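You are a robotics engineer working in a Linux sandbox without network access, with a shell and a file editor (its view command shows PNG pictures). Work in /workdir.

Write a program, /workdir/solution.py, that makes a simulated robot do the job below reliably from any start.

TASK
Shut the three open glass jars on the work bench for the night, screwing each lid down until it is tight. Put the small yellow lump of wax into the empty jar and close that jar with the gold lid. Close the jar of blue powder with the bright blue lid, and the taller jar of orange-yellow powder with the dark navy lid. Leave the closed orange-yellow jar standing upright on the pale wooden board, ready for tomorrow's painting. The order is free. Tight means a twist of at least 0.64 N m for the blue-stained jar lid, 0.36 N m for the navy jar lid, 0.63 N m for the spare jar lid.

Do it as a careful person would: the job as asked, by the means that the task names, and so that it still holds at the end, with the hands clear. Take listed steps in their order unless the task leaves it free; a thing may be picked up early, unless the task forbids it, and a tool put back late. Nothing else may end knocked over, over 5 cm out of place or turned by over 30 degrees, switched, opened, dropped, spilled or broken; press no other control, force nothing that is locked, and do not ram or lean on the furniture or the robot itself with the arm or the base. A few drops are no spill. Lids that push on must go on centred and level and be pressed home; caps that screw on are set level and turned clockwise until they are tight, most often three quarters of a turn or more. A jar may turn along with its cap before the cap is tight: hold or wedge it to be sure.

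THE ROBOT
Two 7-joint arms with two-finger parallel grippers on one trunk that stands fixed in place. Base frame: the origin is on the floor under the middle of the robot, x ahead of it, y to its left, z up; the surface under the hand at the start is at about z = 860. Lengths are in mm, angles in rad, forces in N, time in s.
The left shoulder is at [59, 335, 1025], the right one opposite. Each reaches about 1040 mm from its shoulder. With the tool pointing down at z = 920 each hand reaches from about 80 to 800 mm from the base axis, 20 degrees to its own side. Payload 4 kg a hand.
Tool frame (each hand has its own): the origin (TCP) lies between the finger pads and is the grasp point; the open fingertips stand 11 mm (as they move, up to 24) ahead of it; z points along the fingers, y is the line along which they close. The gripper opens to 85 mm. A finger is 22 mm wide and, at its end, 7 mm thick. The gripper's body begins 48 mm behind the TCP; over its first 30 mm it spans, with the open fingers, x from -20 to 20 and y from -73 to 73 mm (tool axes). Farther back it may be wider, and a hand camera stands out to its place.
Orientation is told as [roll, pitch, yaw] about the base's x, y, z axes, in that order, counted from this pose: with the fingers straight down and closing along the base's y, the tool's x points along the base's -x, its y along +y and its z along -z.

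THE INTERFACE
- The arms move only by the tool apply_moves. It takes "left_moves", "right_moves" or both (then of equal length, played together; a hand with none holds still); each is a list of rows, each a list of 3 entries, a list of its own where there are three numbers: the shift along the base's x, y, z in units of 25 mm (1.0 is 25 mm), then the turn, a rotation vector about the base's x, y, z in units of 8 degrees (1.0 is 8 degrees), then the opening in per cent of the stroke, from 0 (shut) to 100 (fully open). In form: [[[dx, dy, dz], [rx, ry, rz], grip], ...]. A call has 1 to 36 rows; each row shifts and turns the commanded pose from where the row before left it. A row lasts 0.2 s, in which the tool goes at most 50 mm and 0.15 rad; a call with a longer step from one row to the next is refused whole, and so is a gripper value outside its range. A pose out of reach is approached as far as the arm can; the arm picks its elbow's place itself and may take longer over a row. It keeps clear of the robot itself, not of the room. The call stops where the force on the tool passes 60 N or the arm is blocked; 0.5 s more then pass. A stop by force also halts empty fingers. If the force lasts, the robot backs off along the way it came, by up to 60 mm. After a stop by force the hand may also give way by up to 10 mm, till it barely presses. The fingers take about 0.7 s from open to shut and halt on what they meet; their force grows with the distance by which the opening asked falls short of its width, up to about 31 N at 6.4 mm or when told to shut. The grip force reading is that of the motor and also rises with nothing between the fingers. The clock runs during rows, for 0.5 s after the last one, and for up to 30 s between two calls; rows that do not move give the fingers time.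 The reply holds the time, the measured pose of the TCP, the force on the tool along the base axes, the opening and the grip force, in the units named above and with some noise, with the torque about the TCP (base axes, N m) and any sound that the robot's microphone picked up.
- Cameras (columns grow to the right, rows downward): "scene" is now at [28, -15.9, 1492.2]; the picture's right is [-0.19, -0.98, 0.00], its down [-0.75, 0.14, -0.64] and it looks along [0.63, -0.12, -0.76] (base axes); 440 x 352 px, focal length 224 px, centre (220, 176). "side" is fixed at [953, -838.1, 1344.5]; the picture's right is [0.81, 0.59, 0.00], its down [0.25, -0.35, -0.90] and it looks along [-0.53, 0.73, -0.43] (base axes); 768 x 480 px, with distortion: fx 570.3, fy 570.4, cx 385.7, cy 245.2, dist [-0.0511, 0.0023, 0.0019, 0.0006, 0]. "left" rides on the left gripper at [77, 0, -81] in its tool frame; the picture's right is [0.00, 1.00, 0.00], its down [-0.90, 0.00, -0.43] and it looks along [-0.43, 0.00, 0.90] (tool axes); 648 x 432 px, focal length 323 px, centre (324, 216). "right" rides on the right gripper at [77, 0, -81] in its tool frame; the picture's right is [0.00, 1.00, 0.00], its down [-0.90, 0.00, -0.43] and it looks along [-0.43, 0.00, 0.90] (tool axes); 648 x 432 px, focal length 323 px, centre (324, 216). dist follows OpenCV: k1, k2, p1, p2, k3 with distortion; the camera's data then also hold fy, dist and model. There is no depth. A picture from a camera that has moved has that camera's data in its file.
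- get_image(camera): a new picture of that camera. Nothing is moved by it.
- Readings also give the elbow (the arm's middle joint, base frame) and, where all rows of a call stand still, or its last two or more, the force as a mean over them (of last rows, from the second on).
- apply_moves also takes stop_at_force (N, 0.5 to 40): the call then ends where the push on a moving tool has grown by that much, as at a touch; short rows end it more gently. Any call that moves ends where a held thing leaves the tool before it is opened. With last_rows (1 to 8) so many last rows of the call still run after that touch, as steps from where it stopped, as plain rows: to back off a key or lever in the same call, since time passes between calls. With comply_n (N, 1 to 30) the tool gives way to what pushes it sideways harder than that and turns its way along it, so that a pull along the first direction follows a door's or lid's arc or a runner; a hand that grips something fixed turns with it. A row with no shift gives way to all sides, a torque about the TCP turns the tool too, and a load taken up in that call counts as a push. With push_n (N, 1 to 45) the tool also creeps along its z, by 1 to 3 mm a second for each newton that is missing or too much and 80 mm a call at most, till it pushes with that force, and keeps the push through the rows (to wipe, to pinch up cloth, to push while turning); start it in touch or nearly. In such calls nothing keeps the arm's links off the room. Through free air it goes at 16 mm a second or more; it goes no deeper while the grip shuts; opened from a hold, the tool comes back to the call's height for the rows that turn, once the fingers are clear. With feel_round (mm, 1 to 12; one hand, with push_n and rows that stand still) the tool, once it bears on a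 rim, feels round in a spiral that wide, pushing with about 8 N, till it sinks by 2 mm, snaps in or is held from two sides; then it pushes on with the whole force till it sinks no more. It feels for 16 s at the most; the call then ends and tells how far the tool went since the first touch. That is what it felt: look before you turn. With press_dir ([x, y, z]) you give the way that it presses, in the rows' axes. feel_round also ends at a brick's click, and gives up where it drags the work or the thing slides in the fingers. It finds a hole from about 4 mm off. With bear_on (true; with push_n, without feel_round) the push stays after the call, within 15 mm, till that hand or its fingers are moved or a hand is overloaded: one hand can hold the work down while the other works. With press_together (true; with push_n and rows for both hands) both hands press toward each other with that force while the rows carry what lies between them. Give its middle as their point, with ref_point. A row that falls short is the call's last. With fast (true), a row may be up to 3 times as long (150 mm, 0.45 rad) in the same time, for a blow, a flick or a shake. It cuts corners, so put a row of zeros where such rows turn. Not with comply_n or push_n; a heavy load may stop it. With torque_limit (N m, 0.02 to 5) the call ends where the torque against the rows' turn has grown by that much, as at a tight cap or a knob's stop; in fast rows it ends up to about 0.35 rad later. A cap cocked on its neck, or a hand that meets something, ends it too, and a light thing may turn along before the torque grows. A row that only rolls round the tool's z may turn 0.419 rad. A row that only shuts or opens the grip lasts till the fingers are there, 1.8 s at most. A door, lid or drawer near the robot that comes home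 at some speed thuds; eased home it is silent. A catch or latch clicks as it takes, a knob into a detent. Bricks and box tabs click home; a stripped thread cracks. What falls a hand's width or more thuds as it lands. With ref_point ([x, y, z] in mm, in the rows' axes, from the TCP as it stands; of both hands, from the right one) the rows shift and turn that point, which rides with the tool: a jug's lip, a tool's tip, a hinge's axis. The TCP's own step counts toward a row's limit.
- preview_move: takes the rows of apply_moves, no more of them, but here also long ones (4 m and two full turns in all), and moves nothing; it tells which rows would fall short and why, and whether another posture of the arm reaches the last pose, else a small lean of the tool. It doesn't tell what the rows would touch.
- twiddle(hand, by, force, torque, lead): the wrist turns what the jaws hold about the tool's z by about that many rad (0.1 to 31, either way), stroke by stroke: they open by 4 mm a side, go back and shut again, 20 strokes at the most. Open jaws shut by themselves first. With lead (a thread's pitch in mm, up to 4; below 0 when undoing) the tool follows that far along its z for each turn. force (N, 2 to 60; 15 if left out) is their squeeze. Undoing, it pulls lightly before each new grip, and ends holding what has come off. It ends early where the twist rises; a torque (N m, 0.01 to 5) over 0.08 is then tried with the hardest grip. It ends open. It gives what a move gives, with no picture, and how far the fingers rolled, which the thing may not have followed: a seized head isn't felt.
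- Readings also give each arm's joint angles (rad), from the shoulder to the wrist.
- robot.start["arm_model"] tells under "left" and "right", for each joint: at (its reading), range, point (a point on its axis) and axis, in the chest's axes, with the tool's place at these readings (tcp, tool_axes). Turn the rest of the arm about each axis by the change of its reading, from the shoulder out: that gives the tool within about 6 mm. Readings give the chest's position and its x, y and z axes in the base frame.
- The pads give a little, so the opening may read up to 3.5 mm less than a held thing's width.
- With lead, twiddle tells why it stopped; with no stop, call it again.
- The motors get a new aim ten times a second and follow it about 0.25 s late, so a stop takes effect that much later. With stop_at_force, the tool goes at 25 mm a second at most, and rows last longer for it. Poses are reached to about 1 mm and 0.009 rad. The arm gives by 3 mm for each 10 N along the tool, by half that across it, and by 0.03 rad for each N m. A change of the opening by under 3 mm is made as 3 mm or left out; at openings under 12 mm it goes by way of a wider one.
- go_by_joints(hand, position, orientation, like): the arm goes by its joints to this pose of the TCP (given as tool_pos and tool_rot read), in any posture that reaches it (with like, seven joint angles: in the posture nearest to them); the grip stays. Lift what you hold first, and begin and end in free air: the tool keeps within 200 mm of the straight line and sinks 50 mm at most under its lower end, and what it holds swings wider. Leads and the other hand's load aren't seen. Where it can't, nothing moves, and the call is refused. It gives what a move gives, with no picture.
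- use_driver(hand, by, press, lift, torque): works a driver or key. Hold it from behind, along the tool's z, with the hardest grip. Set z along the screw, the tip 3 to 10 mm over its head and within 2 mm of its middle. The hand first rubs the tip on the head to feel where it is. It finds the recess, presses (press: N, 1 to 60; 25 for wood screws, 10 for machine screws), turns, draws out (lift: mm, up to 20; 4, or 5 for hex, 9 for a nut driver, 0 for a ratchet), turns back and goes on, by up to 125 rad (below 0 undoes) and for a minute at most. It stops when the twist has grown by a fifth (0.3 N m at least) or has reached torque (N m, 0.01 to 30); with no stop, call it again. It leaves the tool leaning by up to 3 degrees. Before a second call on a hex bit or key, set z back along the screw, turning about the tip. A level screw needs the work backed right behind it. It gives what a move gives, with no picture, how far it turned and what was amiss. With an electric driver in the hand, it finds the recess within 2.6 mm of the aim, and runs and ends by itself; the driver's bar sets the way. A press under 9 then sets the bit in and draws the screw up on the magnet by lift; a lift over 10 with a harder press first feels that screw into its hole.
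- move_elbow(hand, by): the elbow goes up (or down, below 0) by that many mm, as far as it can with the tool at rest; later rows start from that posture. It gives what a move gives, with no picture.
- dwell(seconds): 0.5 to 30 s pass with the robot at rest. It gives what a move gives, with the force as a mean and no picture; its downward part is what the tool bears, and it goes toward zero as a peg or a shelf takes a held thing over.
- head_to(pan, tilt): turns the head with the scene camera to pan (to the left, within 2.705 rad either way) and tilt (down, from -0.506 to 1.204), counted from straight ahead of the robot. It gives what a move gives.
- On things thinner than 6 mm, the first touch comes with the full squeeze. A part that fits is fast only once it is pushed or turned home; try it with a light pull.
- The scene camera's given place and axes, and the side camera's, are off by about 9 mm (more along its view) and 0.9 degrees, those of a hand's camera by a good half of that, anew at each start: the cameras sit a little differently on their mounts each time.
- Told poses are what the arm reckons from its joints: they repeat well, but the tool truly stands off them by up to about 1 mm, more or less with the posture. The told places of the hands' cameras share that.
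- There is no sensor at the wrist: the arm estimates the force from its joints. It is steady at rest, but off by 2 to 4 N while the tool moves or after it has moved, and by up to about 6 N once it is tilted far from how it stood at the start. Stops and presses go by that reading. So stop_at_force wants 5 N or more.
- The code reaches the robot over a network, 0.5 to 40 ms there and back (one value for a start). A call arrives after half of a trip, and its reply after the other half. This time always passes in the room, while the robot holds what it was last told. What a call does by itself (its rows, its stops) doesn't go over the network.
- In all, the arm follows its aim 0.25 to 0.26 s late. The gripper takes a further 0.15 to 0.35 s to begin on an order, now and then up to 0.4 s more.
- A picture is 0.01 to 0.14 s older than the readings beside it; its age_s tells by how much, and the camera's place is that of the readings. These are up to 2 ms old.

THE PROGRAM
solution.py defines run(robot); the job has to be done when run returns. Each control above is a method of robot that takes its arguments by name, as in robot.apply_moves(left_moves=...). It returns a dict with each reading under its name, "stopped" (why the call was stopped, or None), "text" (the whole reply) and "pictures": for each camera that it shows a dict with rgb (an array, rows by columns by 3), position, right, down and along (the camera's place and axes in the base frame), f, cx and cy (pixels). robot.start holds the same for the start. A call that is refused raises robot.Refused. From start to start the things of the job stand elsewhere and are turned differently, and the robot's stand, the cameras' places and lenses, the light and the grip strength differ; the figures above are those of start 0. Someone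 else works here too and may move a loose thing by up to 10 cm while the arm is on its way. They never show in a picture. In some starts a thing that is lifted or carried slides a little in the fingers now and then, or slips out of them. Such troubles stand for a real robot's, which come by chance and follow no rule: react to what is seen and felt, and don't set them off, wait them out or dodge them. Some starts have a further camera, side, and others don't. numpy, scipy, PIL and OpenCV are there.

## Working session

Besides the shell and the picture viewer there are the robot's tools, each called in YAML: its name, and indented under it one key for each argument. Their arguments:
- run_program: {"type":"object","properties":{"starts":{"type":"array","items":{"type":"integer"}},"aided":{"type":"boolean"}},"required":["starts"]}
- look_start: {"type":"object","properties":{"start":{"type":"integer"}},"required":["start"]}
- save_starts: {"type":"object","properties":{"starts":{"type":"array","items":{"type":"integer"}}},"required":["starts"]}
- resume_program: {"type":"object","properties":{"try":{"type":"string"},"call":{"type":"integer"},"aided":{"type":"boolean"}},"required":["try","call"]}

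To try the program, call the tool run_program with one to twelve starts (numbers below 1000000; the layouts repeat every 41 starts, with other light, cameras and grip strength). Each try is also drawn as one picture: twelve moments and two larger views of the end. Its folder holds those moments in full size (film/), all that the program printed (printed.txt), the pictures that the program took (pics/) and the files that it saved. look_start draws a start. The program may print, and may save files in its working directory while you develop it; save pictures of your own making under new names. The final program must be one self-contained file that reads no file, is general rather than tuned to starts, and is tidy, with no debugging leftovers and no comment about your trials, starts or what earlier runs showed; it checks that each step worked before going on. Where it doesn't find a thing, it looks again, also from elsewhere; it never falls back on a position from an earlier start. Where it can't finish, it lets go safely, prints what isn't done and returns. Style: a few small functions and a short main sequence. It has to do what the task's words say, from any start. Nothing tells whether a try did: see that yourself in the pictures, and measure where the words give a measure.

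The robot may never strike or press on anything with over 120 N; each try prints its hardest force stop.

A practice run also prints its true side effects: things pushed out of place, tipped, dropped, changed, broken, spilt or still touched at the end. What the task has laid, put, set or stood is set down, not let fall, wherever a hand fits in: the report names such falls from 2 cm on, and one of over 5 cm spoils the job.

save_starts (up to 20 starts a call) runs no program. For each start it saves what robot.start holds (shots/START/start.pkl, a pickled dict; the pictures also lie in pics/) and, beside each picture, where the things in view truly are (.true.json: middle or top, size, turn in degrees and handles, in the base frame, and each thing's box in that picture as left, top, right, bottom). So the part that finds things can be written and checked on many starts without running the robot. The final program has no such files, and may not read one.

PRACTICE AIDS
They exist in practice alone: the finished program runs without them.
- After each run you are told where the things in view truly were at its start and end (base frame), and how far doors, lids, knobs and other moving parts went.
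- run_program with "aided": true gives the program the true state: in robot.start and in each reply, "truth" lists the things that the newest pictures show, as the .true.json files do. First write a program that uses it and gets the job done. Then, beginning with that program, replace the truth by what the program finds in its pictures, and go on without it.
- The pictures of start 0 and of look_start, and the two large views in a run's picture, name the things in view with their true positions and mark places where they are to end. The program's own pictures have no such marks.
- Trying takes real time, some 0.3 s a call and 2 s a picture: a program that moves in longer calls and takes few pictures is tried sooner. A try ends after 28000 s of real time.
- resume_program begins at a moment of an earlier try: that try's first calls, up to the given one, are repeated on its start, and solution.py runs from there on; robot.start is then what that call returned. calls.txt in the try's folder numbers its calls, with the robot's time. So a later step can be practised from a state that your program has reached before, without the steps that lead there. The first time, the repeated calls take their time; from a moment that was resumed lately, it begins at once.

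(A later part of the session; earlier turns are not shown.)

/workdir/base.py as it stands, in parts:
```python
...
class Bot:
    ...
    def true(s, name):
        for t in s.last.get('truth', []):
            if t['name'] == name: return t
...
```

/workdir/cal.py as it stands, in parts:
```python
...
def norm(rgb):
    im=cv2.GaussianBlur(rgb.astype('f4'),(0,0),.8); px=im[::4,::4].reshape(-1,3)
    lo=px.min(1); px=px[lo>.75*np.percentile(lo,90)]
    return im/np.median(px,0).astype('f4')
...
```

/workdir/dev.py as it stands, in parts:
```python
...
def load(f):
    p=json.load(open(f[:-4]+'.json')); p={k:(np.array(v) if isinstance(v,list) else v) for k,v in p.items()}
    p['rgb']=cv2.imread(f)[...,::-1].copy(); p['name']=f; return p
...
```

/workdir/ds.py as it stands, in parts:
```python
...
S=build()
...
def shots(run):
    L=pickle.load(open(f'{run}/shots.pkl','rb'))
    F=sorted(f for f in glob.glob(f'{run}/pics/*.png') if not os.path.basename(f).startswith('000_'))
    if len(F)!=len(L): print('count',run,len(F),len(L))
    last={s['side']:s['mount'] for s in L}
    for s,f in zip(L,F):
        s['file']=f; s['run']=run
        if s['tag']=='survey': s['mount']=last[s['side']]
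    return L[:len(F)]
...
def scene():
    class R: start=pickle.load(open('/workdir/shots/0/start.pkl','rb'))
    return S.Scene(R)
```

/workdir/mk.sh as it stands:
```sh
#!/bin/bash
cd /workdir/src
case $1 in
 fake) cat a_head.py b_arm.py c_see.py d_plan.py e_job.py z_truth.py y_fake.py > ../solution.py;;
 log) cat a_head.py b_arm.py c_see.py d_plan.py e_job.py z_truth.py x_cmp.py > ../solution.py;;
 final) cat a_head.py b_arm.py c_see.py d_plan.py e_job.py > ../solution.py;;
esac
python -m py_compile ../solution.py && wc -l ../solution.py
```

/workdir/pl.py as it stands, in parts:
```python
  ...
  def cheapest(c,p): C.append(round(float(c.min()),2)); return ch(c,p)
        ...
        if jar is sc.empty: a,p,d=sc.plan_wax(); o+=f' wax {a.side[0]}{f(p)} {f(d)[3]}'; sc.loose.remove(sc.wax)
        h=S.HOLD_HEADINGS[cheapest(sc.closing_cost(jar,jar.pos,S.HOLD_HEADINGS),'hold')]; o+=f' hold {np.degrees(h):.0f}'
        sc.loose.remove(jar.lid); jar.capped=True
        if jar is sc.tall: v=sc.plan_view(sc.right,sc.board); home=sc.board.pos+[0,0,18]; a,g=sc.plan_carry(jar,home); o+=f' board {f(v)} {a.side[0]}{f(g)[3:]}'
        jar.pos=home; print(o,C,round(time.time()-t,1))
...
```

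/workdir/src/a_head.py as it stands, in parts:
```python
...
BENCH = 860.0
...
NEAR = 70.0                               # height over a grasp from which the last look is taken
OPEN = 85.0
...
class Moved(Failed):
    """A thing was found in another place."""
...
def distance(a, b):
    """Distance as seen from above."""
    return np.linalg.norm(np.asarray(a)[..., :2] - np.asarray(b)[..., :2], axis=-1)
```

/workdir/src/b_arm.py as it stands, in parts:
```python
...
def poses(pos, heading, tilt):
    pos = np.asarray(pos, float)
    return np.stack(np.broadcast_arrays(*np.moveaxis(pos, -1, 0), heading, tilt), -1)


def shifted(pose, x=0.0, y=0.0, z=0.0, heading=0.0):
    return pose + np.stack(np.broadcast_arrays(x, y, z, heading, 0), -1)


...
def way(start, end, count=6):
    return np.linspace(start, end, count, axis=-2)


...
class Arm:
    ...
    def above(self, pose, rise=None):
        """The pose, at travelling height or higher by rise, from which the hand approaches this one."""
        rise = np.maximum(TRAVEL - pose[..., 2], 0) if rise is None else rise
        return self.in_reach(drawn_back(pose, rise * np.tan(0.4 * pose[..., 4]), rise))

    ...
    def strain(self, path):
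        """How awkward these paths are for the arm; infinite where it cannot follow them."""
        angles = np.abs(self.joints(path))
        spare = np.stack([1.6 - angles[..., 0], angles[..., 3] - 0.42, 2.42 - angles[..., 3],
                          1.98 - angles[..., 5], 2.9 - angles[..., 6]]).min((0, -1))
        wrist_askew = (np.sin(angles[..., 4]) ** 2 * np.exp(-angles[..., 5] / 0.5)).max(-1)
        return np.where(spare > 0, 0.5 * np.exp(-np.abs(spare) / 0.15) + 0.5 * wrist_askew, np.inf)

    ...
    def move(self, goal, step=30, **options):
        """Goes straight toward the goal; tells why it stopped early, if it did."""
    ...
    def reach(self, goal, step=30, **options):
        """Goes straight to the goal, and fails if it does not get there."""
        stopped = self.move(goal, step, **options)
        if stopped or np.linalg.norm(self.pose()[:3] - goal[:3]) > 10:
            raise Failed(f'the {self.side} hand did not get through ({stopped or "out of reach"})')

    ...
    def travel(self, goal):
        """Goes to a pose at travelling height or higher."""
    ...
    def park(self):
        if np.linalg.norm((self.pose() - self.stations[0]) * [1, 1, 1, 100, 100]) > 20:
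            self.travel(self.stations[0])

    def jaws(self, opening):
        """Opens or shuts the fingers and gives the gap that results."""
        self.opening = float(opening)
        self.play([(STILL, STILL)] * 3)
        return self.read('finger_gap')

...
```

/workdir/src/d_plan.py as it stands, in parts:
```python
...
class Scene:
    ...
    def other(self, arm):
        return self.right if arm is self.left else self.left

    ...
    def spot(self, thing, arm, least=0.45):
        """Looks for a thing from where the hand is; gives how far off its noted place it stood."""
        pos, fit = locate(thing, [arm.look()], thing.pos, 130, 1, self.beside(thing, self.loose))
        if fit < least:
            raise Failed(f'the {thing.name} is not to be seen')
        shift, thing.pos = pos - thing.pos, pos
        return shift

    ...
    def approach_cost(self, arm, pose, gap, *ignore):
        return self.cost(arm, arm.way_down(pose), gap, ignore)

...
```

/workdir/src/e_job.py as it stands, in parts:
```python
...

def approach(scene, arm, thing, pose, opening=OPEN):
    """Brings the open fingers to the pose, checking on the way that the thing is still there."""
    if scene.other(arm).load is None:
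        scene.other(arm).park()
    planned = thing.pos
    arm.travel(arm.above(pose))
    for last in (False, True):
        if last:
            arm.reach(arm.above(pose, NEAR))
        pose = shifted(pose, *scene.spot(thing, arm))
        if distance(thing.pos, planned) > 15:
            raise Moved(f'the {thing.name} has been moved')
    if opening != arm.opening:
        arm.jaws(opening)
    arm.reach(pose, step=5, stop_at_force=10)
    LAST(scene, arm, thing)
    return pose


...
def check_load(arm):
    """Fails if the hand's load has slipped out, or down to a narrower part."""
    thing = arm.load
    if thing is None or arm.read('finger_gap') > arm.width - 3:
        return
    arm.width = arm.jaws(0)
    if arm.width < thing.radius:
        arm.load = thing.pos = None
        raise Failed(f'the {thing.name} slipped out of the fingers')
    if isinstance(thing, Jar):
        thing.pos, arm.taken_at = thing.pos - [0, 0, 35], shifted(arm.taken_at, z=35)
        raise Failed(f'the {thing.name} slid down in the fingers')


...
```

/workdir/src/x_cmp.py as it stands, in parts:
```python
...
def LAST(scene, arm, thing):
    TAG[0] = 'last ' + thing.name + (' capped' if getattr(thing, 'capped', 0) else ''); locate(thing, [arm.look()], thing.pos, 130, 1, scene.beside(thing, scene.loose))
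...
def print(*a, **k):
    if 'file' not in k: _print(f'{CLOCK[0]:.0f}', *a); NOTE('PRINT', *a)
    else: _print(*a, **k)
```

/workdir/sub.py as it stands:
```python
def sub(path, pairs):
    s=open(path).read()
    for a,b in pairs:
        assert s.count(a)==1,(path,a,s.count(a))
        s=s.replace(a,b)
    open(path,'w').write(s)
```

```bash
cd /workdir; for s in 4 5 6 8; do echo == $s; grep -h -E "LOC (last|head)|LID" runs/021_start$s/log.txt | cut -c1-170; done
```

```text
== 4
 122.8   LOC last orange-yellow jar | orange-yellow jar [870.0, -137.8, 860.0] fit 0.75 err [0.0, 0.2, 0.0]
 154.8   LOC last orange-yellow jar | orange-yellow jar [540.2, 249.6, 860.0] fit 0.82 err [-0.8, 0.6, 0.0]
 167.4   LOC last navy lid | navy lid [488.7, 48.8, 860.0] fit 0.94 err [-1.3, -1.2, 0.0]
 176.4   LID navy lid vs seat [1.3, 0.6, 19.1] lean [0.3, 0.9] agree 0.85 err [0.0, 0.9, -0.6] (145.0, 50.0, [541.0, 251.0, 996.0], 1, [540.0, 251.0, 918.0])
 177.6   LID navy lid vs seat [1.3, 0.3, 7.3] lean [0.3, 0.7] agree 0.85 err [0.0, 0.6, -1.4] (145.0, 50.0, [541.0, 251.0, 985.0], 1, [540.0, 251.0, 918.0])
 180.2   LID navy lid vs seat [1.2, 0.1, -1.4] lean [0.1, 0.3] agree 0.87 err [-0.0, 0.4, -1.1] (145.0, 50.0, [541.0, 251.0, 976.0], 0, [541.0, 251.0, 918.0])
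 203.6   LID navy lid vs seat [0.6, -0.2, -4.2] lean [-0.0, 0.7] agree 0.95 err [0.3, 0.1, -0.9] (235.0, 48.0, [540.0, 251.0, 973.0], 0, [540.0, 251.0, 918.0])
 218.0   LOC head free | board [734.9, -252.4, 860.0] fit 0.66 err [-2.1, 3.6, 0.0]
 226.9   LOC last orange-yellow jar capped | orange-yellow jar [538.9, 250.7, 860.0] fit 0.88 err [-1.1, 0.7, 0.0]
 237.4   LOC head hover | board [720.5, -229.1, 860.0] fit 0.39 err [-16.5, 26.9, 0.0]
 248.0   LOC head free | board [733.3, -243.9, 860.0] fit 0.49 err [-3.7, 12.1, 0.0]
 269.4   LOC last wax | wax [311.0, -133.2, 860.0] fit 0.7 err [1.0, -0.2, 0.0]
 317.7   LOC last empty jar | empty jar [633.4, 169.7, 860.0] fit 0.85 err [-0.6, 0.7, 0.0]
 330.2   LOC last gold lid | gold lid [428.8, 298.0, 860.0] fit 0.93 err [-1.2, -2.0, 0.0]
 338.5   LID gold lid vs seat [0.8, 1.6, 18.9] lean [-0.5, 0.1] agree 0.95 err [0.1, 0.6, -0.8] (224.0, 131.0, [634.0, 171.0, 966.0], 1, [634.0, 170.0, 903.0])
 339.7   LID gold lid vs seat [-0.4, 0.8, 7.8] lean [-0.3, 0.0] agree 0.93 err [-0.1, 0.8, -0.9] (224.0, 131.0, [633.0, 170.0, 955.0], 1, [634.0, 170.0, 903.0])
 340.9   LID gold lid vs seat [0.5, 0.4, 8.1] lean [-0.3, -0.1] agree 0.98 err [-0.2, 0.4, -0.6] (224.0, 131.0, [634.0, 170.0, 955.0], 1, [634.0, 170.0, 903.0])
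 343.6   LID gold lid vs seat [0.7, 0.2, -1.1] lean [0.2, -0.3] agree 0.98 err [0.0, 1.2, -0.8] (224.0, 131.0, [634.0, 169.0, 946.0], 0, [634.0, 169.0, 903.0])
 373.6   LID gold lid vs seat [0.4, -0.5, -3.9] lean [0.1, 0.1] agree 0.98 err [-0.2, 0.5, -0.6] (313.0, 130.0, [634.0, 169.0, 943.0], 0, [634.0, 169.0, 903.0])
 404.2   LOC last blue jar | blue jar [793.1, 386.9, 860.0] fit 0.83 err [0.1, -0.1, 0.0]
 440.8   LOC last blue jar | blue jar [478.8, 209.5, 860.0] fit 0.78 err [-1.2, 0.5, 0.0]
 455.7   LOC last bright blue lid | bright blue lid [530.8, 346.5, 860.0] fit 0.94 err [0.8, -3.5, 0.0]
 463.7   LID bright blue lid vs seat [-0.2, 1.7, 19.3] lean [0.4, 0.4] agree 0.95 err [-1.0, 0.2, -0.4] (227.0, 129.0, [479.0, 212.0, 966.0], 0, [479.0, 210.0, 903.0])
 464.9   LID bright blue lid vs seat [0.3, 0.1, 9.1] lean [0.8, 0.3] agree 1.0 err [-0.5, 0.6, -0.6] (227.0, 129.0, [479.0, 210.0, 956.0], 0, [479.0, 210.0, 903.0])
 467.4   LID bright blue lid vs seat [0.1, -0.3, -0.5] lean [0.5, 0.5] agree 0.98 err [-0.6, 0.3, -0.2] (226.0, 129.0, [479.0, 210.0, 946.0], 0, [479.0, 210.0, 903.0])
 495.7   LID bright blue lid vs seat [0.1, -1.4, -3.4] lean [-0.1, 0.2] agree 0.98 err [-0.7, 0.2, -0.1] (317.0, 129.0, [479.0, 209.0, 943.0], 0, [479.0, 209.0, 903.0])
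 530.1   LOC last blue jar capped | blue jar [480.3, 208.9, 860.0] fit 0.94 err [1.3, -0.1, 0.0]
 555.2   LOC head free | board [731.0, -240.6, 860.0] fit 0.52 err [-6.0, 15.4, 0.0]
== 5
 122.3   LOC last orange-yellow jar | orange-yellow jar [697.6, -94.4, 860.0] fit 0.9 err [-0.4, -0.4, 0.0]
 153.4   LOC last orange-yellow jar | orange-yellow jar [556.4, 289.3, 860.0] fit 0.73 err [-2.6, -0.7, 0.0]
 166.6   LOC last navy lid | navy lid [337.1, 50.4, 860.0] fit 0.93 err [-2.9, 0.4, 0.0]
 177.3   LID navy lid vs seat [1.0, 0.6, 18.2] lean [-0.7, -0.1] agree 0.85 err [0.7, -0.0, -1.5] (171.0, 76.0, [558.0, 292.0, 996.0], 0, [560.0, 292.0, 918.0])
 178.5   LID navy lid vs seat [2.3, 0.5, 6.5] lean [-0.4, 0.1] agree 0.9 err [0.9, -0.2, -2.2] (171.0, 76.0, [559.0, 292.0, 985.0], 0, [560.0, 292.0, 918.0])
 180.9   LID navy lid vs seat [2.9, 0.6, -2.2] lean [0.0, 0.1] agree 0.88 err [1.6, -0.0, -1.9] (170.0, 76.0, [559.0, 292.0, 976.0], 0, [560.0, 292.0, 918.0])
 208.8   LID navy lid vs seat [1.8, 0.2, -5.3] lean [0.3, 0.5] agree 0.92 err [1.4, 0.6, -2.0] (261.0, 74.0, [558.0, 291.0, 973.0], 0, [558.0, 291.0, 918.0])
 225.6   LOC head free | board [519.3, -396.6, 860.0] fit 0.78 err [1.3, -8.6, 0.0]
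 236.0   LOC last orange-yellow jar capped | orange-yellow jar [557.8, 291.6, 860.0] fit 0.91 err [-0.2, 0.6, 0.0]
 247.8   LOC head hover | board [517.3, -387.5, 860.0] fit 0.44 err [-0.7, 0.5, 0.0]
 262.5   LOC head free | board [508.8, -390.1, 860.0] fit 0.51 err [-9.2, -2.1, 0.0]
 285.3   LOC last wax | wax [376.9, -181.0, 860.0] fit 0.87 err [1.9, 2.0, 0.0]
 336.6   LOC last empty jar | empty jar [557.8, 109.8, 860.0] fit 0.9 err [-1.2, -0.2, 0.0]
 470.6   LOC last empty jar | empty jar [559.1, 110.2, 860.0] fit 0.86 err [0.1, 0.2, 0.0]
 604.5   LOC last empty jar | empty jar [558.7, 110.0, 860.0] fit 0.89 err [-0.3, -0.0, 0.0]
 734.0   LOC last empty jar | empty jar [558.5, 110.2, 860.0] fit 0.83 err [-0.5, 0.2, 0.0]
 761.1   LOC last blue jar | blue jar [862.2, 281.6, 860.0] fit 0.69 err [0.2, 0.6, 0.0]
 796.3   LOC last blue jar | blue jar [578.2, 289.1, 860.0] fit 0.78 err [-0.8, 0.1, 0.0]
 807.7   LOC last bright blue lid | bright blue lid [378.8, 350.3, 860.0] fit 0.68 err [-1.2, 0.3, 0.0]
 815.7   LID bright blue lid vs seat [1.2, 1.1, 18.9] lean [0.2, 0.0] agree 0.9 err [0.1, 0.4, -0.8] (106.0, 24.0, [579.0, 289.0, 966.0], 0, [579.0, 289.0, 903.0])
 816.9   LID bright blue lid vs seat [0.7, 0.4, 7.8] lean [0.1, 0.1] agree 0.95 err [0.5, 0.7, -0.9] (106.0, 24.0, [578.0, 288.0, 955.0], 0, [579.0, 289.0, 903.0])
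 819.6   LID bright blue lid vs seat [2.2, 1.2, -1.4] lean [0.2, -0.0] agree 0.93 err [1.1, 0.5, -1.1] (107.0, 24.0, [579.0, 289.0, 946.0], 0, [579.0, 289.0, 903.0])
 856.3   LID bright blue lid vs seat [-0.1, 0.3, -4.2] lean [-0.6, 0.1] agree 0.97 err [0.8, -0.3, -0.9] (197.0, 10.0, [577.0, 289.0, 943.0], 0, [577.0, 288.0, 903.0])
 885.6   LOC last blue jar capped | blue jar [577.5, 289.3, 860.0] fit 0.85 err [0.5, 1.3, 0.0]
 914.6   LOC head free | board [502.3, -391.6, 860.0] fit 0.51 err [-15.7, -3.6, 0.0]
== 6
 122.5   LOC last orange-yellow jar | orange-yellow jar [703.1, -118.8, 860.0] fit 0.71 err [0.1, -0.8, 0.0]
 150.0   LOC last orange-yellow jar | orange-yellow jar [578.7, 148.4, 860.0] fit 0.86 err [-0.3, -1.6, 0.0]
 165.8   LOC last navy lid | navy lid [341.3, 49.0, 860.0] fit 0.93 err [1.3, -1.0, 0.0]
 174.6   LID navy lid vs seat [0.2, 0.5, 18.6] lean [-0.8, 0.4] agree 0.95 err [1.0, 0.9, -1.1] (42.0, -42.0, [578.0, 149.0, 996.0], 0, [579.0, 150.0, 918.0])
 175.8   LID navy lid vs seat [0.3, 1.5, 7.2] lean [-0.5, 0.4] agree 0.97 err [1.2, 0.9, -1.5] (42.0, -42.0, [578.0, 150.0, 985.0], 0, [579.0, 150.0, 918.0])
 178.5   LID navy lid vs seat [0.6, 1.5, -2.0] lean [-0.4, 0.3] agree 0.92 err [0.4, 0.9, -1.7] (42.0, -42.0, [579.0, 150.0, 976.0], 0, [579.0, 150.0, 918.0])
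 202.0   LID navy lid vs seat [0.5, 1.0, -5.0] lean [-0.5, -0.0] agree 0.93 err [0.4, 0.4, -1.7] (132.0, -44.0, [579.0, 150.0, 973.0], 0, [579.0, 149.0, 918.0])
 219.6   LOC head free | board [716.3, -310.2, 860.0] fit 0.78 err [13.3, -2.2, 0.0]
 229.5   LOC last orange-yellow jar capped | orange-yellow jar [577.8, 148.6, 860.0] fit 0.93 err [-1.2, -0.4, 0.0]
 240.4   LOC head hover | board [708.0, -305.5, 860.0] fit 0.46 err [5.0, 2.5, 0.0]
 249.6   LOC head free | board [707.5, -306.7, 860.0] fit 0.55 err [4.5, 1.3, 0.0]
 264.7   LOC last wax | wax [430.3, 131.7, 860.0] fit 0.88 err [0.3, -1.3, 0.0]
 308.6   LOC last empty jar | empty jar [445.4, 199.6, 860.0] fit 0.78 err [0.4, -1.4, 0.0]
 444.5   LOC last empty jar | empty jar [444.8, 199.1, 860.0] fit 0.79 err [-0.2, -1.9, 0.0]
 579.9   LOC last empty jar | empty jar [444.9, 201.7, 860.0] fit 0.77 err [-0.1, 0.7, 0.0]
 711.3   LOC last empty jar | empty jar [444.6, 200.9, 860.0] fit 0.77 err [0.6, -0.1, 0.0]
 739.3   LOC last blue jar | blue jar [884.1, 265.1, 860.0] fit 0.86 err [2.1, 0.1, 0.0]
 775.8   LOC last blue jar | blue jar [600.1, 228.8, 860.0] fit 0.79 err [0.1, -0.2, 0.0]
 790.5   LOC last bright blue lid | bright blue lid [381.3, 346.7, 860.0] fit 0.94 err [1.3, -3.3, 0.0]
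 799.5   LID bright blue lid vs seat [1.0, 2.2, 19.5] lean [-0.1, 0.3] agree 0.95 err [0.7, 1.3, -1.2] (156.0, 51.0, [600.0, 231.0, 967.0], 0, [599.0, 230.0, 903.0])
 800.8   LID bright blue lid vs seat [0.1, 1.7, 7.3] lean [0.1, 0.2] agree 0.98 err [0.8, 0.8, -1.4] (156.0, 51.0, [599.0, 231.0, 955.0], 0, [599.0, 230.0, 903.0])
 802.0   LID bright blue lid vs seat [-0.3, 0.4, 8.8] lean [0.1, 0.2] agree 0.97 err [0.4, 0.4, -0.9] (156.0, 51.0, [599.0, 230.0, 956.0], 0, [599.0, 230.0, 903.0])
 803.3   LID bright blue lid vs seat [1.1, 1.1, 7.4] lean [0.2, 0.3] agree 0.97 err [0.8, 1.1, -1.3] (156.0, 51.0, [600.0, 230.0, 955.0], 0, [599.0, 230.0, 903.0])
 804.5   LID bright blue lid vs seat [0.1, 1.5, 8.7] lean [0.2, 0.2] agree 0.98 err [0.8, 0.5, -1.0] (156.0, 51.0, [599.0, 231.0, 956.0], 0, [599.0, 230.0, 903.0])
 807.4   LID bright blue lid vs seat [-0.3, 0.7, -1.2] lean [0.0, 0.3] agree 0.97 err [0.4, 0.7, -0.9] (156.0, 51.0, [599.0, 230.0, 946.0], 0, [599.0, 230.0, 903.0])
 841.5   LID bright blue lid vs seat [-1.0, -0.9, -4.3] lean [-0.1, 0.1] agree 0.95 err [0.7, 0.1, -1.0] (246.0, 48.0, [598.0, 229.0, 943.0], 0, [598.0, 229.0, 903.0])
 874.1   LOC last blue jar capped | blue jar [600.1, 228.6, 860.0] fit 0.95 err [2.1, -0.4, 0.0]
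 899.5   LOC head free | board [702.9, -307.1, 860.0] fit 0.56 err [-0.1, 0.9, 0.0]
== 8
 125.0   LOC last orange-yellow jar | orange-yellow jar [688.1, 142.8, 860.0] fit 0.68 err [-1.9, -0.2, 0.0]
 153.6   LOC last orange-yellow jar | orange-yellow jar [558.2, 227.4, 860.0] fit 0.81 err [-2.8, -0.6, 0.0]
 164.2   LOC last navy lid | navy lid [536.8, 51.6, 860.0] fit 0.93 err [-3.2, 1.6, 0.0]
 172.7   LID navy lid vs seat [3.5, -0.1, 17.8] lean [-0.5, -0.0] agree 0.92 err [1.5, 0.4, -2.9] (115.0, 79.0, [560.0, 228.0, 997.0], 0, [561.0, 229.0, 918.0])
 173.9   LID navy lid vs seat [3.9, 1.5, 5.3] lean [-0.5, -0.1] agree 0.93 err [1.0, 1.1, -3.4] (115.0, 79.0, [561.0, 229.0, 985.0], 0, [561.0, 229.0, 918.0])
 175.1   LID navy lid vs seat [2.6, 0.6, 6.3] lean [-0.5, -0.3] agree 0.93 err [1.6, 1.1, -3.4] (115.0, 79.0, [559.0, 228.0, 986.0], 0, [561.0, 229.0, 918.0])
 176.3   LID navy lid vs seat [3.9, 1.7, 5.8] lean [-0.4, -0.2] agree 0.92 err [0.9, 1.2, -2.9] (115.0, 79.0, [561.0, 229.0, 985.0], 0, [561.0, 229.0, 918.0])
 177.5   LID navy lid vs seat [3.7, 0.4, 6.1] lean [-0.5, -0.1] agree 0.93 err [0.7, 1.0, -2.6] (115.0, 79.0, [561.0, 228.0, 985.0], 0, [561.0, 229.0, 918.0])
 180.0   LID navy lid vs seat [3.8, 0.5, -3.2] lean [-0.3, -0.2] agree 0.88 err [0.9, 1.1, -2.9] (115.0, 79.0, [561.0, 228.0, 976.0], 0, [561.0, 228.0, 918.0])
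 209.7   LID navy lid vs seat [3.0, 0.3, -6.3] lean [-0.5, 0.2] agree 0.93 err [1.0, 0.9, -3.0] (205.0, 78.0, [560.0, 228.0, 973.0], 0, [560.0, 228.0, 918.0])
 223.3   LOC head free | board [596.7, -248.4, 860.0] fit 0.78 err [8.7, 4.6, 0.0]
 233.5   LOC last orange-yellow jar capped | orange-yellow jar [557.9, 228.2, 860.0] fit 0.78 err [-2.1, 0.2, 0.0]
 244.3   LOC head hover | board [592.3, -244.7, 860.0] fit 0.49 err [4.3, 8.3, 0.0]
 258.7   LOC head free | board [588.2, -247.5, 860.0] fit 0.52 err [0.2, 5.5, 0.0]
 273.7   LOC last empty jar | empty jar [390.5, 39.7, 860.0] fit 0.8 err [-3.5, 0.7, 0.0]
 299.4   LOC last wax | wax [464.3, 82.0, 860.0] fit 0.91 err [-0.7, -1.0, 0.0]
 344.7   LOC last empty jar | empty jar [559.5, 126.0, 860.0] fit 0.76 err [-1.5, -3.0, 0.0]
 358.7   LOC last gold lid | gold lid [477.3, 296.9, 860.0] fit 0.92 err [-2.7, -3.1, 0.0]
 367.2   LID gold lid vs seat [0.4, 3.9, 15.9] lean [-0.3, 0.4] agree 1.0 err [-0.8, 1.1, -2.8] (334.0, -118.0, [561.0, 129.0, 965.0], 0, [561.0, 129.0, 903.0])
 368.4   LID gold lid vs seat [1.2, 3.4, 6.2] lean [-0.5, 0.5] agree 1.0 err [0.0, 0.7, -3.5] (334.0, -118.0, [561.0, 129.0, 956.0], 0, [561.0, 129.0, 903.0])
 371.1   LID gold lid vs seat [1.0, 3.4, -3.4] lean [0.2, 0.2] agree 0.97 err [-0.2, 0.6, -3.1] (333.0, -118.0, [561.0, 129.0, 946.0], 0, [561.0, 129.0, 903.0])
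 411.4   LID gold lid vs seat [-0.1, 2.7, -6.3] lean [-0.6, -0.2] agree 0.98 err [-0.3, 1.0, -3.0] (64.0, -119.0, [560.0, 128.0, 943.0], 0, [560.0, 128.0, 903.0])
 440.6   LOC last empty jar capped | empty jar [558.2, 128.3, 860.0] fit 0.89 err [-1.8, 0.3, 0.0]
 467.9   LOC last blue jar | blue jar [685.5, 245.7, 860.0] fit 0.79 err [-1.5, -1.3, 0.0]
 482.6   LOC last bright blue lid | bright blue lid [579.0, 346.0, 860.0] fit 0.94 err [-1.0, -4.0, 0.0]
 490.1   LID bright blue lid vs seat [-1.2, 3.8, 17.8] lean [-0.5, 0.5] agree 0.97 err [-1.8, 1.7, -1.9] (52.0, -38.0, [685.0, 248.0, 966.0], 1, [686.0, 247.0, 903.0])
 491.3   LID bright blue lid vs seat [0.3, 2.7, 6.4] lean [-0.4, 0.6] agree 0.98 err [-1.4, 1.6, -2.3] (52.0, -38.0, [686.0, 247.0, 955.0], 0, [686.0, 247.0, 903.0])
 494.1   LID bright blue lid vs seat [0.1, 2.6, -2.5] lean [-0.1, 0.2] agree 0.98 err [-1.5, 1.5, -2.2] (52.0, -38.0, [686.0, 247.0, 946.0], 0, [686.0, 247.0, 903.0])
 530.6   LID bright blue lid vs seat [-0.5, 1.2, -5.7] lean [0.0, 0.0] agree 0.98 err [-2.1, 2.0, -2.4] (142.0, -40.0, [686.0, 245.0, 943.0], 0, [686.0, 245.0, 903.0])
 551.2   LOC head free | board [579.7, -247.8, 860.0] fit 0.48 err [-8.3, 5.2, 0.0]
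```

```bash
cd /workdir; ls runs/*/shots.pkl | sed 's/runs\///; s/\/shots.pkl//' | tr '\n' ' '; cat sub.py; ls shots | tr '\n' ' '; python - <<'E'
import json,glob
for s in range(30):
    T={}
    for f in glob.glob(f'/workdir/shots/{s}/**/*.true.json',recursive=True)+glob.glob(f'/workdir/shots/{s}/*.true.json'):
        d=json.load(open(f)); d=d if isinstance(d,list) else d.get('things',d)
        for t in d: T[t['name']]=t['centre'][:2]
    print(s,*[f"{n[:9]}{tuple(int(v) for v in T[n])}" for n in ('spare jar lid','blue-stained jar lid','navy jar lid','spare jar','blue pigment jar','ochre pigment jar','wax lump','birch painting panel') if n in T])
E
```

```text
019_start0 019_start13 019_start16 019_start7 020_start1 020_start2 020_start3 020_start48 021_start4 021_start5 021_start6 021_start8 def sub(path, pairs):
    s=open(path).read()
    for a,b in pairs:
        assert s.count(a)==1,(path,a,s.count(a))
        s=s.replace(a,b)
    open(path,'w').write(s)
0 1 10 11 12 13 14 15 16 17 18 19 2 20 21 22 23 24 25 26 27 28 29 3 4 5 6 7 8 9 0 spare jar(430, 250) blue-stai(530, 300) navy jar (490, 0) spare jar(407, 74) blue pigm(758, 269) ochre pig(679, 103) wax lump(580, -327) birch pai(442, -428)
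1 spare jar(330, 250) blue-stai(430, 300) navy jar (390, 0) spare jar(558, 211) blue pigm(905, 222) ochre pig(539, 94) wax lump(260, 54) birch pai(749, -323)
2 spare jar(480, 300) blue-stai(580, 350) navy jar (540, 50) spare jar(749, 127) blue pigm(766, 317) ochre pig(764, -170) wax lump(548, -134) birch pai(545, -315)
3 spare jar(480, 300) blue-stai(580, 350) navy jar (540, 50) spare jar(390, 285) blue pigm(719, 137) ochre pig(685, 246) wax lump(570, 108) birch pai(811, -297)
4 spare jar(430, 300) blue-stai(530, 350) navy jar (490, 50) spare jar(634, 169) blue pigm(793, 387) ochre pig(870, -138) wax lump(310, -133) birch pai(737, -256)
5 spare jar(280, 300) blue-stai(380, 350) navy jar (340, 50) spare jar(559, 110) blue pigm(862, 281) ochre pig(698, -94) wax lump(375, -183) birch pai(518, -388)
6 spare jar(280, 300) blue-stai(380, 350) navy jar (340, 50) spare jar(445, 201) blue pigm(882, 265) ochre pig(703, -118) wax lump(430, 133) birch pai(703, -308)
7 spare jar(430, 250) blue-stai(530, 300) navy jar (490, 0) spare jar(424, 344) blue pigm(993, 243) ochre pig(724, 74) wax lump(612, -225) birch pai(755, -299)
8 spare jar(480, 300) blue-stai(580, 350) navy jar (540, 50) spare jar(394, 39) blue pigm(687, 247) ochre pig(690, 143) wax lump(465, 83) birch pai(588, -253)
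9 spare jar(430, 250) blue-stai(530, 300) navy jar (490, 0) spare jar(336, 206) blue pigm(682, 241) ochre pig(892, -190) wax lump(458, -200) birch pai(484, -400)
10 spare jar(480, 250) blue-stai(580, 300) navy jar (540, 0) spare jar(771, 64) blue pigm(775, 231) ochre pig(894, -158) wax lump(511, -174) birch pai(611, -333)
11 spare jar(430, 300) blue-stai(530, 350) navy jar (490, 50) spare jar(504, 137) blue pigm(751, 324) ochre pig(612, 206) wax lump(434, -105) birch pai(522, -366)
12 spare jar(480, 300) blue-stai(580, 350) navy jar (540, 50) spare jar(374, 329) blue pigm(702, 256) ochre pig(709, 110) wax lump(499, -67) birch pai(749, -304)
13 spare jar(430, 200) blue-stai(530, 250) navy jar (490, -50) spare jar(324, 57) blue pigm(644, 208) ochre pig(614, 95) wax lump(408, -344) birch pai(862, -416)
14 spare jar(380, 200) blue-stai(480, 250) navy jar (440, -50) spare jar(613, 32) blue pigm(606, 240) ochre pig(543, -242) wax lump(463, -342) birch pai(513, -490)
15 spare jar(430, 250) blue-stai(530, 300) navy jar (490, 0) spare jar(462, 97) blue pigm(659, 288) ochre pig(784, -172) wax lump(595, 89) birch pai(608, -281)
16 spare jar(380, 200) blue-stai(480, 250) navy jar (440, -50) spare jar(295, 83) blue pigm(530, 75) ochre pig(611, -300) wax lump(301, -3) birch pai(421, -303)
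17 spare jar(380, 250) blue-stai(480, 300) navy jar (440, 0) spare jar(339, 54) blue pigm(645, 282) ochre pig(659, 90) wax lump(275, -236) birch pai(588, -383)
18 spare jar(480, 250) navy jar (540, 0) spare jar(407, 101) blue pigm(721, 135) ochre pig(804, -168) wax lump(539, -364) birch pai(701, -351)
19 spare jar(430, 250) blue-stai(530, 300) navy jar (490, 0) spare jar(351, 1) blue pigm(691, 268) ochre pig(630, 172) wax lump(323, -188) birch pai(617, -306)
20 spare jar(430, 200) blue-stai(530, 250) navy jar (490, -50) spare jar(675, 77) blue pigm(774, 162) ochre pig(703, -259) wax lump(434, -294) birch pai(527, -472)
21 spare jar(430, 200) blue-stai(530, 250) navy jar (490, -50) spare jar(690, 2) blue pigm(752, 194) ochre pig(632, -295) wax lump(386, -265) birch pai(866, -343)
22 spare jar(430, 250) blue-stai(530, 300) navy jar (490, 0) spare jar(315, 252) blue pigm(668, 189) ochre pig(740, -160) wax lump(553, 57) birch pai(524, -365)
23 spare jar(430, 250) blue-stai(530, 300) navy jar (490, 0) spare jar(464, 144) blue pigm(664, 101) ochre pig(744, -28) wax lump(377, -194) birch pai(658, -329)
24 spare jar(430, 250) blue-stai(530, 300) navy jar (490, 0) spare jar(592, 118) blue pigm(686, 225) ochre pig(760, -215) wax lump(333, -241) birch pai(586, -390)
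25 spare jar(430, 300) blue-stai(530, 350) navy jar (490, 50) spare jar(710, 146) blue pigm(575, 237) ochre pig(599, -147) wax lump(517, -72) birch pai(436, -371)
26 spare jar(430, 250) blue-stai(530, 300) navy jar (490, 0) spare jar(428, 133) blue pigm(635, 259) ochre pig(867, -144) wax lump(323, -2) birch pai(721, -384)
27 spare jar(480, 300) blue-stai(580, 350) navy jar (540, 50) spare jar(457, 167) blue pigm(831, 386) ochre pig(731, 211) wax lump(513, -185) birch pai(825, -236)
28 spare jar(480, 250) blue-stai(580, 300) navy jar (540, 0) spare jar(727, 255) blue pigm(767, 134) ochre pig(801, -254) wax lump(492, -55) birch pai(550, -337)
29 spare jar(380, 200) blue-stai(480, 250) navy jar (440, -50) spare jar(482, 128) blue pigm(626, 244) ochre pig(627, 29) wax lump(257, -266) birch pai(402, -395)
```

```bash
cd /workdir; python - <<'E'
from sub import sub
sub('src/b_arm.py',[("2.42 - angles[..., 3]","2.5 - angles[..., 3]")])
sub('src/e_job.py',[('''def approach(scene, arm, thing, pose, opening=OPEN):
    """Brings the open fingers to the pose, checking on the way that the thing is still there."""
    if scene.other(arm).load is None:
        scene.other(arm).park()
    planned = thing.pos
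    arm.travel(arm.above(pose))
    for last in (False, True):
        if last:
            arm.reach(arm.above(pose, NEAR))
        pose = shifted(pose, *scene.spot(thing, arm))
        if distance(thing.pos, planned) > 15:
            raise Moved(f'the {thing.name} has been moved')
    if opening != arm.opening:
        arm.jaws(opening)
    arm.reach(pose, step=5, stop_at_force=10)
    LAST(scene, arm, thing)
    return pose
''','''def confirm(scene, arm, thing):
    """Checks that a thing is still about where it was noted; gives how far off it stands."""
    shift = scene.spot(thing, arm)
    if np.linalg.norm(shift) > 12:
        raise Moved(f'the {thing.name} has been moved')
    return shift


def approach(scene, arm, thing, pose, opening=OPEN):
    """Brings the open fingers to the pose, looking at the thing again and again on the way."""
    if scene.other(arm).load is None:
        scene.other(arm).park()
    arm.travel(arm.above(pose))
    pose = shifted(pose, *confirm(scene, arm, thing))
    arm.reach(arm.above(pose, NEAR))
    pose = shifted(pose, *confirm(scene, arm, thing))
    if opening != arm.opening:
        arm.jaws(opening)
    arm.reach(pose, step=5, stop_at_force=10)
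    confirm(scene, arm, thing)
    return pose
'''),
('''    thing = arm.load
    arm.move(shifted(arm.pose(), z=BENCH - thing.pos[2] - 40), step=3, stop_at_force=6)
    on_board = scene.board.pos is not None and distance(thing.pos, scene.board.pos) < 65
    thing.pos = np.r_[thing.pos[:2], BENCH + on_board * scene.board.height]
''','''    thing, board = arm.load, scene.board
    on_bench = shifted(arm.pose(), z=BENCH - thing.pos[2])
    arm.move(shifted(on_bench, z=-40), step=3, stop_at_force=6)
    raised = arm.pose()[2] > on_bench[2] + board.height / 2
    on_board = raised and board.pos is not None and distance(thing.pos, board.pos) < 65
    thing.pos = np.r_[thing.pos[:2], BENCH + on_board * board.height]
''')])
sub('pl.py',[("o+=f' hold {np.degrees(h):.0f}'\n","o+=f' hold {np.degrees(h):.0f}'\n        cheapest(sc.approach_cost(sc.left,S.poses(jar.lid.pos+[0,0,19.5],S.HEADINGS,0),85,jar.lid),'lid')\n")])
E
grep -h -A3 -B3 "head hover" runs/021_start4/log.txt | cut -c1-200; for r in runs/021_start* runs/020_start*; do grep -h -A3 "head hover" $r/log.txt | grep -v LOC | head -1| cut -c1-100;  grep -h -B3 "head hover" $r/log.txt | grep apply | tail -1| cut -c1-100; done; python pl.py runs/021_start5 runs/021_start6; ./mk.sh log
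```

```text
 237.4 r apply 2 [734.5, -262.5, 983.5] [30.0, 30.0] gap 66.5 F [-0.2, -0.1, -3.1] q [-0.2, 0.7, -0.3, 1.3, -0.1, 0.7, 0.5] 
 237.4    ~ ochre pigment jar [739.0, -260.0, 979.0] -> [738.0, -261.0, 954.0] 48.0 1
 237.4    ~ navy jar lid [739.0, -260.0, 1034.0] -> [738.0, -260.0, 1009.0] 174.0 1
 237.4   LOC head hover | board [720.5, -229.1, 860.0] fit 0.39 err [-16.5, 26.9, 0.0]
 240.9 r apply 26 [735.3, -262.6, 965.8] [30.0, 30.0] gap 66.5 F [0.8, -0.3, -1.6] q [-0.2, 0.7, -0.3, 1.3, -0.1, 0.7, 0.6] stopped in row 9 (right hand): the force on the tool changed by as much as w
 240.9    ~ ochre pigment jar [738.0, -261.0, 954.0] -> [739.0, -260.0, 936.0] 49.0 0
 240.9    ~ navy jar lid [738.0, -260.0, 1010.0] -> [738.0, -260.0, 991.0] 174.0 0
 240.9 r apply 26 [735.3, -262.6, 965.8] [30.0, 30.0] gap 66.5 F [0.8, -0.3, -1.6] q [-0.2, 0.7, -0.
 237.4 r apply 2 [734.5, -262.5, 983.5] [30.0, 30.0] gap 66.5 F [-0.2, -0.1, -3.1] q [-0.2, 0.7, -0.
 251.3 r apply 27 [523.2, -391.0, 963.8] [10.0, 30.0] gap 66.6 F [0.5, -1.4, -0.8] q [-0.3, 0.2, 0.0
 247.8 r apply 1 [522.7, -390.4, 983.7] [10.0, 30.0] gap 66.6 F [-0.3, 0.2, -1.9] q [-0.2, 0.2, 0.0,
 244.2 r apply 27 [704.3, -313.8, 963.2] [-0.0, 30.0] gap 66.8 F [-0.5, -0.4, -3.8] q [-0.0, 0.5, -0
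 240.4 r apply 3 [704.7, -314.2, 984.8] [-0.0, 30.0] gap 66.8 F [-0.5, -1.3, -4.4] q [-0.0, 0.5, -0.
 247.7 r apply 26 [587.3, -254.7, 964.4] [70.0, 30.0] gap 66.8 F [-0.7, -1.7, -3.2] q [-0.3, 0.5, -0
 244.3 r apply 2 [587.5, -254.1, 983.4] [70.0, 30.0] gap 66.8 F [0.2, -2.0, -3.7] q [-0.3, 0.5, -0.2
runs/021_start5 [('board', 7.9), ('orange', 0.3), ('blue j', 2.5), ('empty ', 0.4), ('navy l', 0.4), ('bright', 0.4), ('gold l', 0.6), ('wax', 2.0)]
  orange [698, -94]->[560, 290] r[60, 30] hold 15 board [426, -356, 1110, -20, 40] r[10, 30] [1.7, 0.34, 0.22, 0.01, 0.11, 1.36] 0.8
  empty  [559, 110]->[559, 110] wax l[377, -183, 889, 20, 0] 20 hold 15 [0.39, 0.18, 0.39, 0.3] 0.6
  blue j [864, 282]->[580, 290] l[30, 42] hold 38 [1.58, 0.54, 0.3, 0.05] 0.6
runs/021_start6 [('board', 11.7), ('orange', 1.5), ('blue j', 1.4), ('empty ', 1.6), ('navy l', 1.4), ('bright', 1.4), ('gold l', 1.8), ('wax', 1.2)]
  orange [703, -119]->[580, 150] r[60, 30] hold 75 board [603, -319, 1110, 0, 40] r[0, 30] [1.44, 0.24, 0.14, 0.01, 0.0, 0.23] 0.8
  empty  [446, 199]->[446, 199] wax l[431, 132, 889, -100, 0] -100 hold 75 [0.48, 0.56, 0.2, 0.3] 0.6
  blue j [882, 264]->[600, 230] l[40, 42] hold 75 [1.48, 0.7, 0.18, 0.05] 0.6
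1025 ../solution.py
```

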